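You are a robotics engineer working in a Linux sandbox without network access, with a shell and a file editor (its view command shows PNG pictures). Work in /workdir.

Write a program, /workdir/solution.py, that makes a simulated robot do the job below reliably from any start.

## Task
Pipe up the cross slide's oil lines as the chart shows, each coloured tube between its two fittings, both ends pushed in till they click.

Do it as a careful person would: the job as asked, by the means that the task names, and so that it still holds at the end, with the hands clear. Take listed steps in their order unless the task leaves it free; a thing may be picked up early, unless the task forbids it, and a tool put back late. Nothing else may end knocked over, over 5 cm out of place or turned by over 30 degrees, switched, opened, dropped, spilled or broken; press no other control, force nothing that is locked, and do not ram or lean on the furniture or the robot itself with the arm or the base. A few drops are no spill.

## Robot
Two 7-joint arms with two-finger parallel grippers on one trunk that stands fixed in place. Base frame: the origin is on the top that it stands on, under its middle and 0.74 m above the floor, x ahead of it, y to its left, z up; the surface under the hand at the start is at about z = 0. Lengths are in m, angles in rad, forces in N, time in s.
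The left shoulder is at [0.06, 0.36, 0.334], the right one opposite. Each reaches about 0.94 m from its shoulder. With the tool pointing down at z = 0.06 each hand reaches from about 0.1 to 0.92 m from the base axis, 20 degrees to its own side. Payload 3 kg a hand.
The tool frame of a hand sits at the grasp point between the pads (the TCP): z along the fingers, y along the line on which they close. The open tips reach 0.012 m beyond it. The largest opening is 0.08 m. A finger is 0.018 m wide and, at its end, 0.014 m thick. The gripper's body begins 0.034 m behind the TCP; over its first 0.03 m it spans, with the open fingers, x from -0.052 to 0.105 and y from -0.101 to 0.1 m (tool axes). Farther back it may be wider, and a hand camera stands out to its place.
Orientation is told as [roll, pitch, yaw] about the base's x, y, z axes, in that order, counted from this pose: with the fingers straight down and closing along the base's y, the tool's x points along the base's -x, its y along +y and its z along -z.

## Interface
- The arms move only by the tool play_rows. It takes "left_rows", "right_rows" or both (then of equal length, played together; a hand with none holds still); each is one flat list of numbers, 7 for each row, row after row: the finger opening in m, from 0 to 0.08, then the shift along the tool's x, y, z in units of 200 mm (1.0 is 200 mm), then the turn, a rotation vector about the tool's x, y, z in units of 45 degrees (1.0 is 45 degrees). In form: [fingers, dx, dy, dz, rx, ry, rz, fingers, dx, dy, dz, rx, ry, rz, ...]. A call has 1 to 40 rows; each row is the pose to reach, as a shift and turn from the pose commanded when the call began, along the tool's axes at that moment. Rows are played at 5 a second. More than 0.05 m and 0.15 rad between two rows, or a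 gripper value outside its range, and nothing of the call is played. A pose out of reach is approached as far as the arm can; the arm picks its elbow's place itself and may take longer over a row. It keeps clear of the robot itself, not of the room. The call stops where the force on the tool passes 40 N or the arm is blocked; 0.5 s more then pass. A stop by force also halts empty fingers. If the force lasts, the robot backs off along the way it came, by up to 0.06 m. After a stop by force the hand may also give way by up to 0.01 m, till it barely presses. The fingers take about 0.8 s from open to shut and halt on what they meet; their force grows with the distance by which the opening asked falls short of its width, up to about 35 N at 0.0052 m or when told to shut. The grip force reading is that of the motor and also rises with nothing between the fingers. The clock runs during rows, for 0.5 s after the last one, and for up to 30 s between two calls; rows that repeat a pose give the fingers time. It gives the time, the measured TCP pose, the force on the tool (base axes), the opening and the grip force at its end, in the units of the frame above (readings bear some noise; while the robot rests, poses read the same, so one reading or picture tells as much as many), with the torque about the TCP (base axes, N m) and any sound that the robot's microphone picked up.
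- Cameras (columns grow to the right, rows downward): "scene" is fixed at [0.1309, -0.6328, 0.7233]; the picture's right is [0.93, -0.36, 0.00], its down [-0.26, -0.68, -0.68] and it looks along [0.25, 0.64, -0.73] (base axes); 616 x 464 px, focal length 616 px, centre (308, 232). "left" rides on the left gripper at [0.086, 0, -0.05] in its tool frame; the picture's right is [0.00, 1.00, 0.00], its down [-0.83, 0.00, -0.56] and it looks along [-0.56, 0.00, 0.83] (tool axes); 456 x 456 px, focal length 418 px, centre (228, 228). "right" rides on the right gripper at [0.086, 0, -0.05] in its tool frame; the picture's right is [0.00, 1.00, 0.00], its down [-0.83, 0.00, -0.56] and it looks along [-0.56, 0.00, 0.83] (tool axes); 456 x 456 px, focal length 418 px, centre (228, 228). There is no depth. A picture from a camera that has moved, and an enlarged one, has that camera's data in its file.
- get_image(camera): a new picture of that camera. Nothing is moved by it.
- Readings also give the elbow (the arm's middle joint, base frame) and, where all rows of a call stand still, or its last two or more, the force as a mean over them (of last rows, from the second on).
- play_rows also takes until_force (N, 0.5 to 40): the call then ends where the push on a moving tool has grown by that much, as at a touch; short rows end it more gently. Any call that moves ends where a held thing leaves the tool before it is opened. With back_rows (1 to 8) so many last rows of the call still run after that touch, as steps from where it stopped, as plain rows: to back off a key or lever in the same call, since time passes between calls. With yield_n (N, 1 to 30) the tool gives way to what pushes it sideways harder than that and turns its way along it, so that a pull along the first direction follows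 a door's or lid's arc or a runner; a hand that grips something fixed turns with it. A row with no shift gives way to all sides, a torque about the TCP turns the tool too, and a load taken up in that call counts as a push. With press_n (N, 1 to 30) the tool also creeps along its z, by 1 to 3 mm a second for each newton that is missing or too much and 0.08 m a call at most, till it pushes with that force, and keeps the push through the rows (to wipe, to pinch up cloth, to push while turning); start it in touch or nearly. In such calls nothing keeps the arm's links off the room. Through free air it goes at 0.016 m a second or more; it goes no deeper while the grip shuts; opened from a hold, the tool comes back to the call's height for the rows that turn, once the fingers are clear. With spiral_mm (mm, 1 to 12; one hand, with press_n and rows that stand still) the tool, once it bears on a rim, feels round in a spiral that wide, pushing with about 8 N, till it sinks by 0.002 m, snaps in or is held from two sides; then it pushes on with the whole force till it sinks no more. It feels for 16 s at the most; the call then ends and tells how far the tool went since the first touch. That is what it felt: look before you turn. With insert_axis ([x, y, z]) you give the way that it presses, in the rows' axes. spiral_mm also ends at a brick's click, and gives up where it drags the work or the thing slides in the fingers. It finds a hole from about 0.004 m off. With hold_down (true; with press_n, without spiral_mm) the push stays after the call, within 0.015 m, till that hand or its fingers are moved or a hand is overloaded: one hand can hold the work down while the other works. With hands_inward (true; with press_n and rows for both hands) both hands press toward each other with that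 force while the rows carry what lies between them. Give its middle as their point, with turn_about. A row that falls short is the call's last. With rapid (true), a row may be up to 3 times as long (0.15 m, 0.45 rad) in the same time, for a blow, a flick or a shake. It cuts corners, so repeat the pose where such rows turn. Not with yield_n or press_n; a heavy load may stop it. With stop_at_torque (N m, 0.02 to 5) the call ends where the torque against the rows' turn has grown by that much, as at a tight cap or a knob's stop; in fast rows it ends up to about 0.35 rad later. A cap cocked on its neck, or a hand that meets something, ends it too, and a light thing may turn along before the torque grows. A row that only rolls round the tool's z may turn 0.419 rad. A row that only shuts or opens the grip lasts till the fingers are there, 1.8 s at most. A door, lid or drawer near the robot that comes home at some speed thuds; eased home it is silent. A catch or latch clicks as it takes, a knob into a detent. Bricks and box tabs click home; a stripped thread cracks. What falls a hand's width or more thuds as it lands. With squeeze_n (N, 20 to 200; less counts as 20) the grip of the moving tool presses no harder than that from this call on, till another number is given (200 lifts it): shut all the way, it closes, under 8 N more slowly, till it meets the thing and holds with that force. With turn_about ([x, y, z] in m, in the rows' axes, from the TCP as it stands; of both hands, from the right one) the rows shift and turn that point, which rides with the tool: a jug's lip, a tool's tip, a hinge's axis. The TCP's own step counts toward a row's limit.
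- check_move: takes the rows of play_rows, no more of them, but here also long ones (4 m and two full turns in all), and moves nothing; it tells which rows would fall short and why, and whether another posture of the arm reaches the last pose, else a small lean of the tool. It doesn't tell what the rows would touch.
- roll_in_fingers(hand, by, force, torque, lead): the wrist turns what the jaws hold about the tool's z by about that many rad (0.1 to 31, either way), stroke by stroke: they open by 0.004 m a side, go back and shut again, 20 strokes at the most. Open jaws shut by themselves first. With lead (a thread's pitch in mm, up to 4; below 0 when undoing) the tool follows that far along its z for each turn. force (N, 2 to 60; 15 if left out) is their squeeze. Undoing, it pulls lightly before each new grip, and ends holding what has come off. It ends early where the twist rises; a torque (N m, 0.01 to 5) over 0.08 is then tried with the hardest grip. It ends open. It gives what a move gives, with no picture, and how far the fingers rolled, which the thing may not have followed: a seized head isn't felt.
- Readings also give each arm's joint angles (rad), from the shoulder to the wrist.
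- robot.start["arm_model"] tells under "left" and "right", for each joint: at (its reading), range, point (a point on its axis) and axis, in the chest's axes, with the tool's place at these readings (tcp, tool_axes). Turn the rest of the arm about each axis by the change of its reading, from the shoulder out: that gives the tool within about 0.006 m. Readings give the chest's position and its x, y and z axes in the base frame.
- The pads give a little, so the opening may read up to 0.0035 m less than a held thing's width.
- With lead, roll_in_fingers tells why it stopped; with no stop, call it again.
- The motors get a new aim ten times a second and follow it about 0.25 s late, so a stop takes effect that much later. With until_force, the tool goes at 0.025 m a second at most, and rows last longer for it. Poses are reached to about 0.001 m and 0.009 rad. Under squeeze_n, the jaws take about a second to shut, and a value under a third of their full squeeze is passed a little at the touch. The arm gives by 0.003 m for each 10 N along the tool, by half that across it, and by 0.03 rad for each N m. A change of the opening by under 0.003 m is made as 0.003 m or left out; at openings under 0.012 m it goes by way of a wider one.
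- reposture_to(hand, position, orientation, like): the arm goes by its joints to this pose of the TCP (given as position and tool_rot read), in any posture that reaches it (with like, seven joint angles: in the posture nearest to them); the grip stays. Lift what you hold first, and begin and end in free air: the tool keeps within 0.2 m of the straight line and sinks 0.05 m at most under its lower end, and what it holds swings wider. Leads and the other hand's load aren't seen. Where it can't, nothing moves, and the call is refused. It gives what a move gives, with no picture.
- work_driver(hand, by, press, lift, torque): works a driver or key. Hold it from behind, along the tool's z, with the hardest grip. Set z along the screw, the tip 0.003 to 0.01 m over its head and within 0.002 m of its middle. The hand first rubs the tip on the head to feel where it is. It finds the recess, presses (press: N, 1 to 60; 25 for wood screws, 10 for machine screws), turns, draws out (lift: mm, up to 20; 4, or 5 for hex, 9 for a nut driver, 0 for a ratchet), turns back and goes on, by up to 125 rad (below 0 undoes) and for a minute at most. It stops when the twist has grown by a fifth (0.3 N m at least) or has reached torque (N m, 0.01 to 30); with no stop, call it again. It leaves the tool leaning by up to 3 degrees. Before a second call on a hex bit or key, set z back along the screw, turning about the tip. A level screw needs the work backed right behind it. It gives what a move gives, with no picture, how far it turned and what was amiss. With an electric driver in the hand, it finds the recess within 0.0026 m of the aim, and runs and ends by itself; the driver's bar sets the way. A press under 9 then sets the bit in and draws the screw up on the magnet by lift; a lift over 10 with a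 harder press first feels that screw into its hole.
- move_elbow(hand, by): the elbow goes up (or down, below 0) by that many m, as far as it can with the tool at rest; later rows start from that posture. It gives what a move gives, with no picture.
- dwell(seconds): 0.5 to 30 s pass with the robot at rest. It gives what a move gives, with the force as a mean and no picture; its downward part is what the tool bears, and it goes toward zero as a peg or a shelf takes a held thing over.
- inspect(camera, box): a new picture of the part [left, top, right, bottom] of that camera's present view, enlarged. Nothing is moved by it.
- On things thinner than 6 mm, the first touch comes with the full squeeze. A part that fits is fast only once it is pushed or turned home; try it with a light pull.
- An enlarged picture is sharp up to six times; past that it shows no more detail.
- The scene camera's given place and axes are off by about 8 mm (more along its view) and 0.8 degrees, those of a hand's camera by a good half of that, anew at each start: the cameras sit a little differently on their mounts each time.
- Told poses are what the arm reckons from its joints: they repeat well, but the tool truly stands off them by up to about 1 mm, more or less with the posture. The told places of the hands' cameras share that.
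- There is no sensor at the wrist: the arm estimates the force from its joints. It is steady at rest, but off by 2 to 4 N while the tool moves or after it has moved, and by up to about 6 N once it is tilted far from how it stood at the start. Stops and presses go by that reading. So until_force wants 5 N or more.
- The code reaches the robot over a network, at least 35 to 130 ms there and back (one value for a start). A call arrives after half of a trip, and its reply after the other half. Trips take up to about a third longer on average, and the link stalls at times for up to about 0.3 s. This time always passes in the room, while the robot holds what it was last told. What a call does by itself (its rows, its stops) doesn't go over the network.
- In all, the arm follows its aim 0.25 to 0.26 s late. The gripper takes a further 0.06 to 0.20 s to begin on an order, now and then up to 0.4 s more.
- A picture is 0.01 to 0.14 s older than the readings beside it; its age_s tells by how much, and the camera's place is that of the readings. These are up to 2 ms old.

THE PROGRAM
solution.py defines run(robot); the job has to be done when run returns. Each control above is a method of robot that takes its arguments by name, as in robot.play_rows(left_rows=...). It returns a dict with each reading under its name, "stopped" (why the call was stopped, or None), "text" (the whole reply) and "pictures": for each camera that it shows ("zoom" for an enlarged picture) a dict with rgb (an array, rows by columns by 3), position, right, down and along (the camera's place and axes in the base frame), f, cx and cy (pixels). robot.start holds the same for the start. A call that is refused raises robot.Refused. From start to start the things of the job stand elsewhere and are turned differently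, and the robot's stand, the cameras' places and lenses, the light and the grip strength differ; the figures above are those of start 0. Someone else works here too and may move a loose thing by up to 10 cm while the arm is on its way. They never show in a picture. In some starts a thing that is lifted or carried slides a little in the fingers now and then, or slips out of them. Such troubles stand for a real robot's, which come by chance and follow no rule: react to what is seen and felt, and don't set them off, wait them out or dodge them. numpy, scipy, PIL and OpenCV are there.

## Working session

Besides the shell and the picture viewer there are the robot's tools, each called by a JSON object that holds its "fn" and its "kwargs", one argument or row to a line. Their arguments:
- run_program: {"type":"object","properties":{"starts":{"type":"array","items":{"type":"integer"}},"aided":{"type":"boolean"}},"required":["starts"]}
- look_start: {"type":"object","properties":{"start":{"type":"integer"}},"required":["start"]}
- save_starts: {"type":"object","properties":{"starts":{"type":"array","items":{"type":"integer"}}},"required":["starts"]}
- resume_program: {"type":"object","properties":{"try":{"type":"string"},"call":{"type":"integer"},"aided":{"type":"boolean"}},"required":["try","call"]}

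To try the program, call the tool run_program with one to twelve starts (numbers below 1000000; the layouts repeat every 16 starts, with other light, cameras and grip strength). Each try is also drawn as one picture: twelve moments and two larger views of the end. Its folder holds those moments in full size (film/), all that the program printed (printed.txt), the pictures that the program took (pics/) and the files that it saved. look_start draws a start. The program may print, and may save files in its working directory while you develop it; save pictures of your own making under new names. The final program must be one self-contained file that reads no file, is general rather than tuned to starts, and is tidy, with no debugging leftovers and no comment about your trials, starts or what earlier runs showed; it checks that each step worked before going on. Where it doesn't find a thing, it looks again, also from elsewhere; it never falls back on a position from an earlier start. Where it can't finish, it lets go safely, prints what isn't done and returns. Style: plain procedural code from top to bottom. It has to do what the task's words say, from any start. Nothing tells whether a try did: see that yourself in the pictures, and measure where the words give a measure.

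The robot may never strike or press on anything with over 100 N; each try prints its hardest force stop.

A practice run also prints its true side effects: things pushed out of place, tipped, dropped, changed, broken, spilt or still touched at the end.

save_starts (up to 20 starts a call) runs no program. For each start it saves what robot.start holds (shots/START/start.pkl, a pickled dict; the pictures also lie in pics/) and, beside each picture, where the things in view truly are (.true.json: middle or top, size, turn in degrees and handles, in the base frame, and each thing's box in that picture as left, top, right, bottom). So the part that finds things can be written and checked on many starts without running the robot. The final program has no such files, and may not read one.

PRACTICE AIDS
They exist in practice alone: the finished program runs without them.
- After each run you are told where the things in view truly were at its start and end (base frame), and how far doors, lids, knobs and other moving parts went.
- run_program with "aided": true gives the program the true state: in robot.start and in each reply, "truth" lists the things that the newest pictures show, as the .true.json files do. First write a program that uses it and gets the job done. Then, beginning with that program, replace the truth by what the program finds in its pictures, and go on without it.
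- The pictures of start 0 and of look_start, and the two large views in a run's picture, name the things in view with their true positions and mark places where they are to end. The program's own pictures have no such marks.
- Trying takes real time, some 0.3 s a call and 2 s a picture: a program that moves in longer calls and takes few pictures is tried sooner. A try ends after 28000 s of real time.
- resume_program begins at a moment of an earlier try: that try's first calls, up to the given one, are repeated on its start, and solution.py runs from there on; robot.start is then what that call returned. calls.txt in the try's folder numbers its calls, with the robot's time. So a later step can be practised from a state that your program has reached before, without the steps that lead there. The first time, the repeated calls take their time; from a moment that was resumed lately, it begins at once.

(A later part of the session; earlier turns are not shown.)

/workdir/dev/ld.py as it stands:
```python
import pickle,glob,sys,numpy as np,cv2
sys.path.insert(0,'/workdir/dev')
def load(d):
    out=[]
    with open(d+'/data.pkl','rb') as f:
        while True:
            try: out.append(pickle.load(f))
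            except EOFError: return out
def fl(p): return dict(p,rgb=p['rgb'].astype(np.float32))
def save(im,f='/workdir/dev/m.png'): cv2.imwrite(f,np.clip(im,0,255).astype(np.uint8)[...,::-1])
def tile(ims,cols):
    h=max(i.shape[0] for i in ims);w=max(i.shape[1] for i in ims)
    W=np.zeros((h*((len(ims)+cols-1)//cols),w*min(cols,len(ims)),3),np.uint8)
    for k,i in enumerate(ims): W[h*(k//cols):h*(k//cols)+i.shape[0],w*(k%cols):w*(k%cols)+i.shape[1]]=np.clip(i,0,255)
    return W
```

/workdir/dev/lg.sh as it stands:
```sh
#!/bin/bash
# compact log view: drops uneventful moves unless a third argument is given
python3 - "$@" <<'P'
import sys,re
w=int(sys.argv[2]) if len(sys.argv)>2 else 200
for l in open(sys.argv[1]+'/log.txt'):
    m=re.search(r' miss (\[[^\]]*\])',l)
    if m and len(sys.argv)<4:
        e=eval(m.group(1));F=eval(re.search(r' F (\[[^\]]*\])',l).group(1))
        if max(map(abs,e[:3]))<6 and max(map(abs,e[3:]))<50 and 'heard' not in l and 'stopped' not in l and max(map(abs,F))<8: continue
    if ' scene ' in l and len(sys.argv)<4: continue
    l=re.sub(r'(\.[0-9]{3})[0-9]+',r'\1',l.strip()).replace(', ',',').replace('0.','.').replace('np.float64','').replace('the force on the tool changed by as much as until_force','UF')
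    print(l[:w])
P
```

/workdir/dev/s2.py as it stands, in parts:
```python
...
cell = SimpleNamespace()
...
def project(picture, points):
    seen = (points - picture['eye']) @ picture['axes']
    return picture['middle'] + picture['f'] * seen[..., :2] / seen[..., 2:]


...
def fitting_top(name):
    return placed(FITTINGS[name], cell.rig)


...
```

View /workdir/dev/m.png

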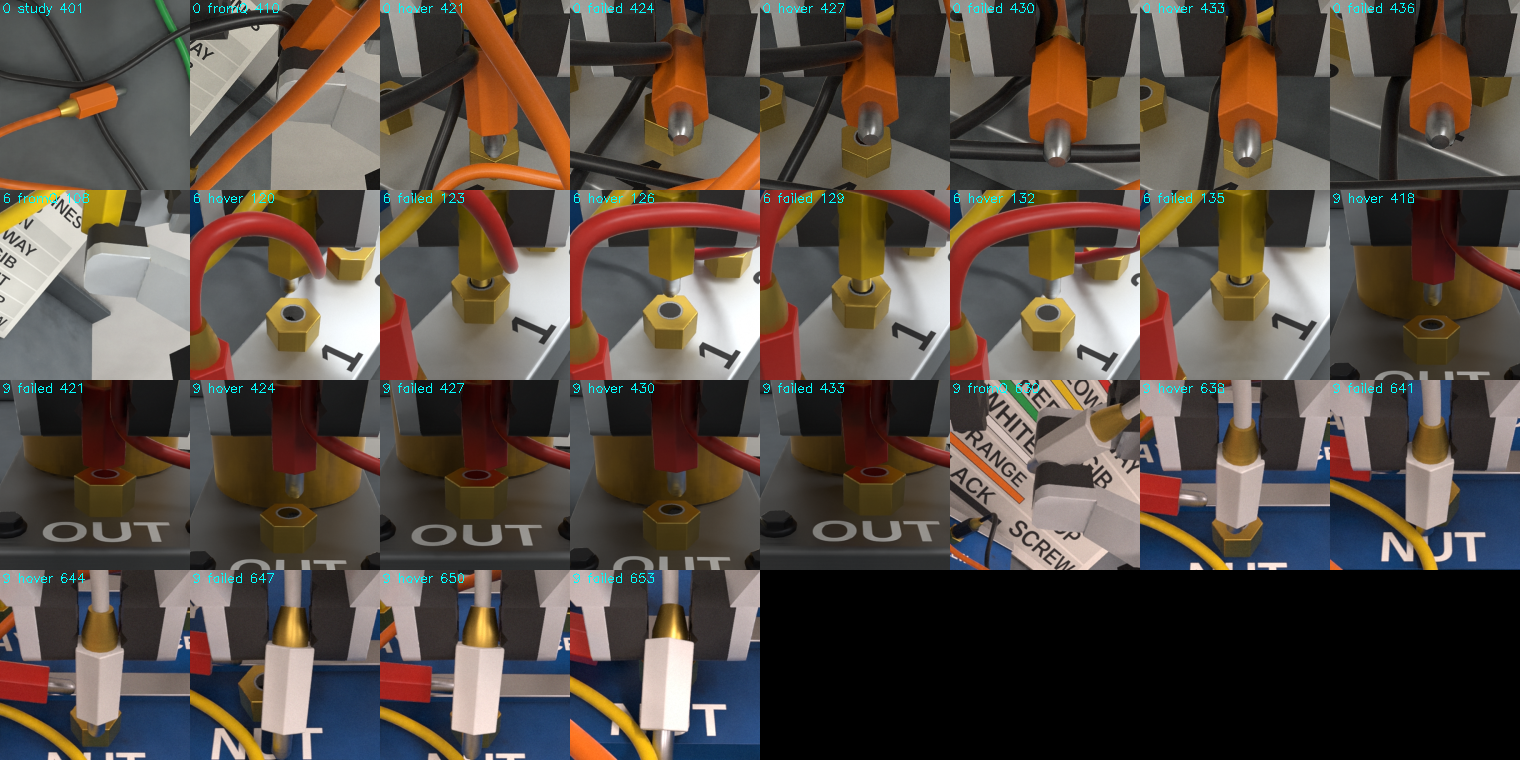

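```bash
cd /workdir/dev; ./lg.sh ../runs/021_start13 250 all | awk -F'[][ ]' '$2>=315 && $2<336'; ./lg.sh ../runs/021_start15 250 all | awk -F'[][ ]' '$2>=322 && $2<336'; grep -h "scene seated" ../runs/021_start1[35]/log.txt | cut -c1-100; python - <<'E'
from ld import *
import s2
ims=[]
for r,n in (('021_start13','4'),('021_start15','IN')):
    e=[e for e in load('/workdir/runs/'+r) if e['tag']=='check'][-1]
    s2.cell.rig=e['rig']
    for p in e['pics']:
        c=s2.project(p,s2.fitting_top(n)+[0,0,.005]).astype(int)
        im=cv2.getRectSubPix(p['rgb'],(110,110),tuple(map(float,c)))
        ims.append(cv2.resize(im[::-1,::-1],(440,440),interpolation=cv2.INTER_CUBIC))
    print([(t['name'],t['centre']) for t in e['truth'] if 'end' in t['name']])
save(tile(ims,3))
E
```

```text
[315 697] scene hang [[.381,-.277,.322],[.398,-.333,.029]] [.381,-.276,.334,.996]
[316 702] right to [.268,-.01,.156,1.0,.0] miss [0,0,-2,3,4,-3] q [.76,-.08,.28,2.7,.04,.52,.0] F [-.9,-1.0,1.9] w .011
[317 702] scene laid [[.269,-.01,.141],[.385,-.286,.011]] [.268,-.009,.154,1.003]
[318 703] right to [.268,-.01,.166,1.0,.0] miss [0,0,1,-6,2,-1] q [.76,-.11,.28,2.7,.05,.56,.0] F [.8,-.2,.5] w .011
[319 705] right to [.268,-.01,.073,1.0,.0] miss [0,0,0,5,-1,0] q [.77,.19,.23,2.69,-.17,.26,.15] F [-.6,-1.2,2.8] w .011
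[321 707] right to [.268,-.01,.062,1.0,.0] miss [0,1,4,5,-1,0] q [.78,.22,.22,2.68,-.19,.25,.16] F [.1,-.5,1.9] w .011 stopped in row 6 (right hand): the force on the tool changed by as much as was asked; the
[322 715] PRESS 4 .3 ['the right : [-.001,.000,-.003]'] [-1.4,.8,4.8] .011
[324 717] right to [.267,-.009,.072,1.000,.007] miss [0,0,0,0,0,0] q [.82,.2,.18,2.68,-.23,.28,.22] F [.0,-.3,.7] w .011
[325 722] right to [.268,-.01,.072,1.0,.0] miss [0,0,0,0,3,0] q [.77,.2,.22,2.69,-.17,.27,.15] F [.1,-.4,1.6] w .011
[327 724] right to [.268,-.01,.062,1.0,.0] miss [-1,0,4,0,3,0] q [.78,.22,.21,2.68,-.18,.25,.17] F [-.6,-.9,2.4] w .011 stopped in row 6 (right hand): the force on the tool changed by as much as was asked; the
[328 727] PRESS 4 -.4 ['the right : [.000,.000,-.007]','heard: snap'] [-.1,.6,.2] .011
[329 729] right fingers .026 .026 .1 [-.1,-.8,2.8]
[330 730] right to [.268,-.009,.081,.998,.002] miss [0,0,0,0,0,0] q [.78,.17,.23,2.69,-.16,.29,.16] F [-1.1,.1,-1.1] w .026
[331 732] right to [.268,-.009,.196,.998,.002] miss [0,0,0,0,-2,0] q [.76,-.2,.28,2.68,.08,.65,-.02] F [.3,-1.7,.5] w .026
[332 732] scene seated [[.269,-.011,.048],[.353,-.231,.008]] [.268,-.009,.196,.998]
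[332 732] ===== orange STOP
[333 735] right to [.388,-.247,.360,.0,.598] miss [1,0,-1,0,4,2] q [.35,-.25,-.1,2.24,.13,1.73,.24] F [.2,-.2,1.0] w .08
[334 735] see orange plug_score [([.354,-.229],72,.61,.14)]
[334 735] grasp right [.012,.0,.0,.0] [.349,-.241,.013,1.256,.0] room .044 reach .037
[335 738] right to [.396,-.229,.156,.0,.598] miss [0,0,0,2,1,0] q [.36,.09,-.06,2.44,.18,1.2,.18] F [.4,.1,2.3] w .08
[322 708] right to [.32,.250,.073,.0,.0] miss [-1,0,0,0,-2,-3] q [1.18,.7,-.0,1.74,-.0,.7,1.17] F [-.5,-.6,.8] w .010
[324 710] right to [.32,.250,.062,.0,.0] miss [0,0,3,0,-2,-3] q [1.17,.72,-.0,1.74,-.0,.69,1.17] F [-.5,-1.2,1.1] w .010 stopped in row 7 (right hand): the force on the tool changed by as much as was asked; the
[325 714] PRESS IN -.6 ['the right : [-.001,-.000,-.009]','heard: snap'] [-1.7,-.3,.0] .010
[326 716] right fingers .026 .026 .1 [.3,.0,1.4]
[327 717] right to [.318,.250,.081,.002,.005] miss [0,0,-1,-2,0,2] q [1.17,.68,.0,1.75,.0,.71,1.17] F [.7,.0,-2.8] w .026
[328 719] right to [.318,.250,.196,.002,.005] miss [0,0,2,-2,0,2] q [1.16,.49,.01,1.74,-.0,.92,1.17] F [-.1,-1.5,-1.6] w .026
[329 719] scene seated [[.427,.285,.05],[.318,.25,.047]] [.318,.250,.197,.0]
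[330 721] right to [.31,.206,.261,-.6,-.1] miss [0,1,-1,1,-3,1] q [1.25,.3,-.08,1.86,-.09,1.01,1.83] F [1.2,.2,-.5] w .08
[332 724] right to [.312,.150,.281,.0,.1] miss [1,-1,0,7,3,-2] q [1.1,.14,-.01,2.01,.1,1.04,1.02] F [-.9,-.1,-1.6] w .08
[334 726] right to [.289,.081,.261,.6,-.1] miss [-1,0,0,-2,2,0] q [1.09,-.1,.01,2.4,-.07,.75,.55] F [-.2,-.8,.4] w .08
[335 726] CHECK {'5': [1.0,.02,.64],'SCREW': [1.0,1.0,1.0],'4': [1.0,.96,1.0],'STOP': [.99,1.0,1.0],'1': [1.0,1.0,1.0],'WAY': [1.0,1.0,.99],'OUT': [.94,1.0,1.0],'IN': [.11,.78,1.0]}
[335 726] ===== green 2
[64 143] scene seated [[0.269, -0.051, 0.044], [0.396, -0.3, 0.009]] [0.2681, -0.0475, 0.1971, 1.002
[96 214] scene seated [] [0.4434, -0.047, 0.2096, 0.0019]
[173 383] scene seated [[0.391, 0.374, 0.009], [0.269, 0.11, 0.044]] [0.269, 0.1107, 0.1971, -1.0]
[199 439] scene seated [[0.444, 0.037, 0.058], [0.269, 0.11, 0.044]] [0.4425, 0.0369, 0.2107, -0.002
[236 512] scene seated [[0.377, 0.185, 0.05], [0.145, 0.047, 0.006]] [0.369, 0.1849, 0.2, -0.0014]
[279 614] scene seated [[0.377, 0.185, 0.05], [0.269, 0.15, 0.044]] [0.2693, 0.1486, 0.1984, 0.0089]
[332 732] scene seated [[0.269, -0.011, 0.048], [0.353, -0.231, 0.008]] [0.2688, -0.0095, 0.1968, 0.
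[358 784] scene seated [[0.269, -0.01, 0.048], [0.38, -0.089, 0.058]] [0.3803, -0.0893, 0.2116, -0.0
[395 858] scene seated [[0.307, 0.304, 0.008], [0.269, 0.071, 0.044]] [0.2689, 0.0694, 0.1983, -1.00
[421 912] scene seated [[0.381, 0.079, 0.058], [0.269, 0.07, 0.044]] [0.3801, 0.0786, 0.2121, -0.002
[452 976] scene seated [[0.363, -0.204, 0.006], [0.269, 0.03, 0.044]] [0.268, 0.0302, 0.1962, 0.998]
[485 1049] scene seated [[0.381, -0.005, 0.058], [0.269, 0.03, 0.044]] [0.3808, -0.0052, 0.2109, 0.0
[66 138] scene seated [] [0.3194, 0.051, 0.1969, 1.003]
[98 214] scene seated [] [0.4955, 0.0524, 0.2097, 0.0]
[145 310] scene seated [[0.319, 0.09, 0.044], [0.32, -0.009, 0.011]] [0.3188, 0.0899, 0.1968, 0.611]
[173 368] scene seated [[0.319, 0.09, 0.044], [0.431, 0.012, 0.058]] [0.4318, 0.0107, 0.2094, 0.007]
[209 436] scene seated [[0.319, 0.21, 0.044], [0.219, -0.004, 0.009]] [0.3203, 0.2104, 0.1977, 0.993
[242 516] scene seated [[0.319, 0.21, 0.044], [0.493, 0.137, 0.059]] [0.492, 0.1369, 0.2135, -0.007]
[303 666] scene seated [[0.427, 0.285, 0.05], [0.377, 0.457, 0.006]] [0.4402, 0.2806, 0.1992, -0.006
[329 719] scene seated [[0.427, 0.285, 0.05], [0.318, 0.25, 0.047]] [0.3186, 0.2508, 0.1976, 0.0]
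[373 803] scene seated [[0.319, 0.17, 0.044], [0.273, 0.135, 0.01]] [0.3193, 0.1706, 0.1969, 0.264]
[400 852] scene seated [[0.32, 0.17, 0.044], [0.262, 0.038, 0.006]] [0.3198, 0.1704, 0.1973, 0.267]
[443 929] scene seated [[0.32, 0.17, 0.044], [0.254, 0.039, 0.006]] [0.32, 0.1696, 0.1962, 0.262]
[493 1024] scene seated [[0.32, 0.17, 0.044], [0.431, 0.179, 0.058]] [0.4311, 0.1781, 0.2122, 0.003]
[524 1087] scene seated [[0.319, 0.13, 0.044], [0.339, -0.132, 0.006]] [0.3191, 0.1302, 0.1971, 1.00
[557 1157] scene seated [[0.319, 0.13, 0.044], [0.431, 0.095, 0.058]] [0.4314, 0.0939, 0.2089, -0.00
[('red tube end', [0.377, 0.185, 0.05]), ('red tube end', [0.269, 0.15, 0.044]), ('yellow tube end', [0.444, 0.037, 0.058]), ('yellow tube end', [0.269, 0.11, 0.044]), ('green tube end', [0.381, 0.078, 0.058]), ('green tube end', [0.269, 0.07, 0.044]), ('white tube end', [0.381, -0.005, 0.058]), ('white tube end', [0.269, 0.03, 0.044]), ('orange tube end', [0.269, -0.01, 0.048]), ('orange tube end', [0.38, -0.089, 0.058])]
[('red tube end', [0.427, 0.285, 0.05]), ('red tube end', [0.318, 0.25, 0.047]), ('yellow tube end', [0.319, 0.21, 0.044]), ('yellow tube end', [0.494, 0.137, 0.059]), ('green tube end', [0.319, 0.17, 0.044]), ('green tube end', [0.431, 0.179, 0.058]), ('white tube end', [0.319, 0.13, 0.044]), ('white tube end', [0.431, 0.095, 0.058]), ('orange tube end', [0.32, 0.09, 0.044]), ('orange tube end', [0.431, 0.011, 0.058])]
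```

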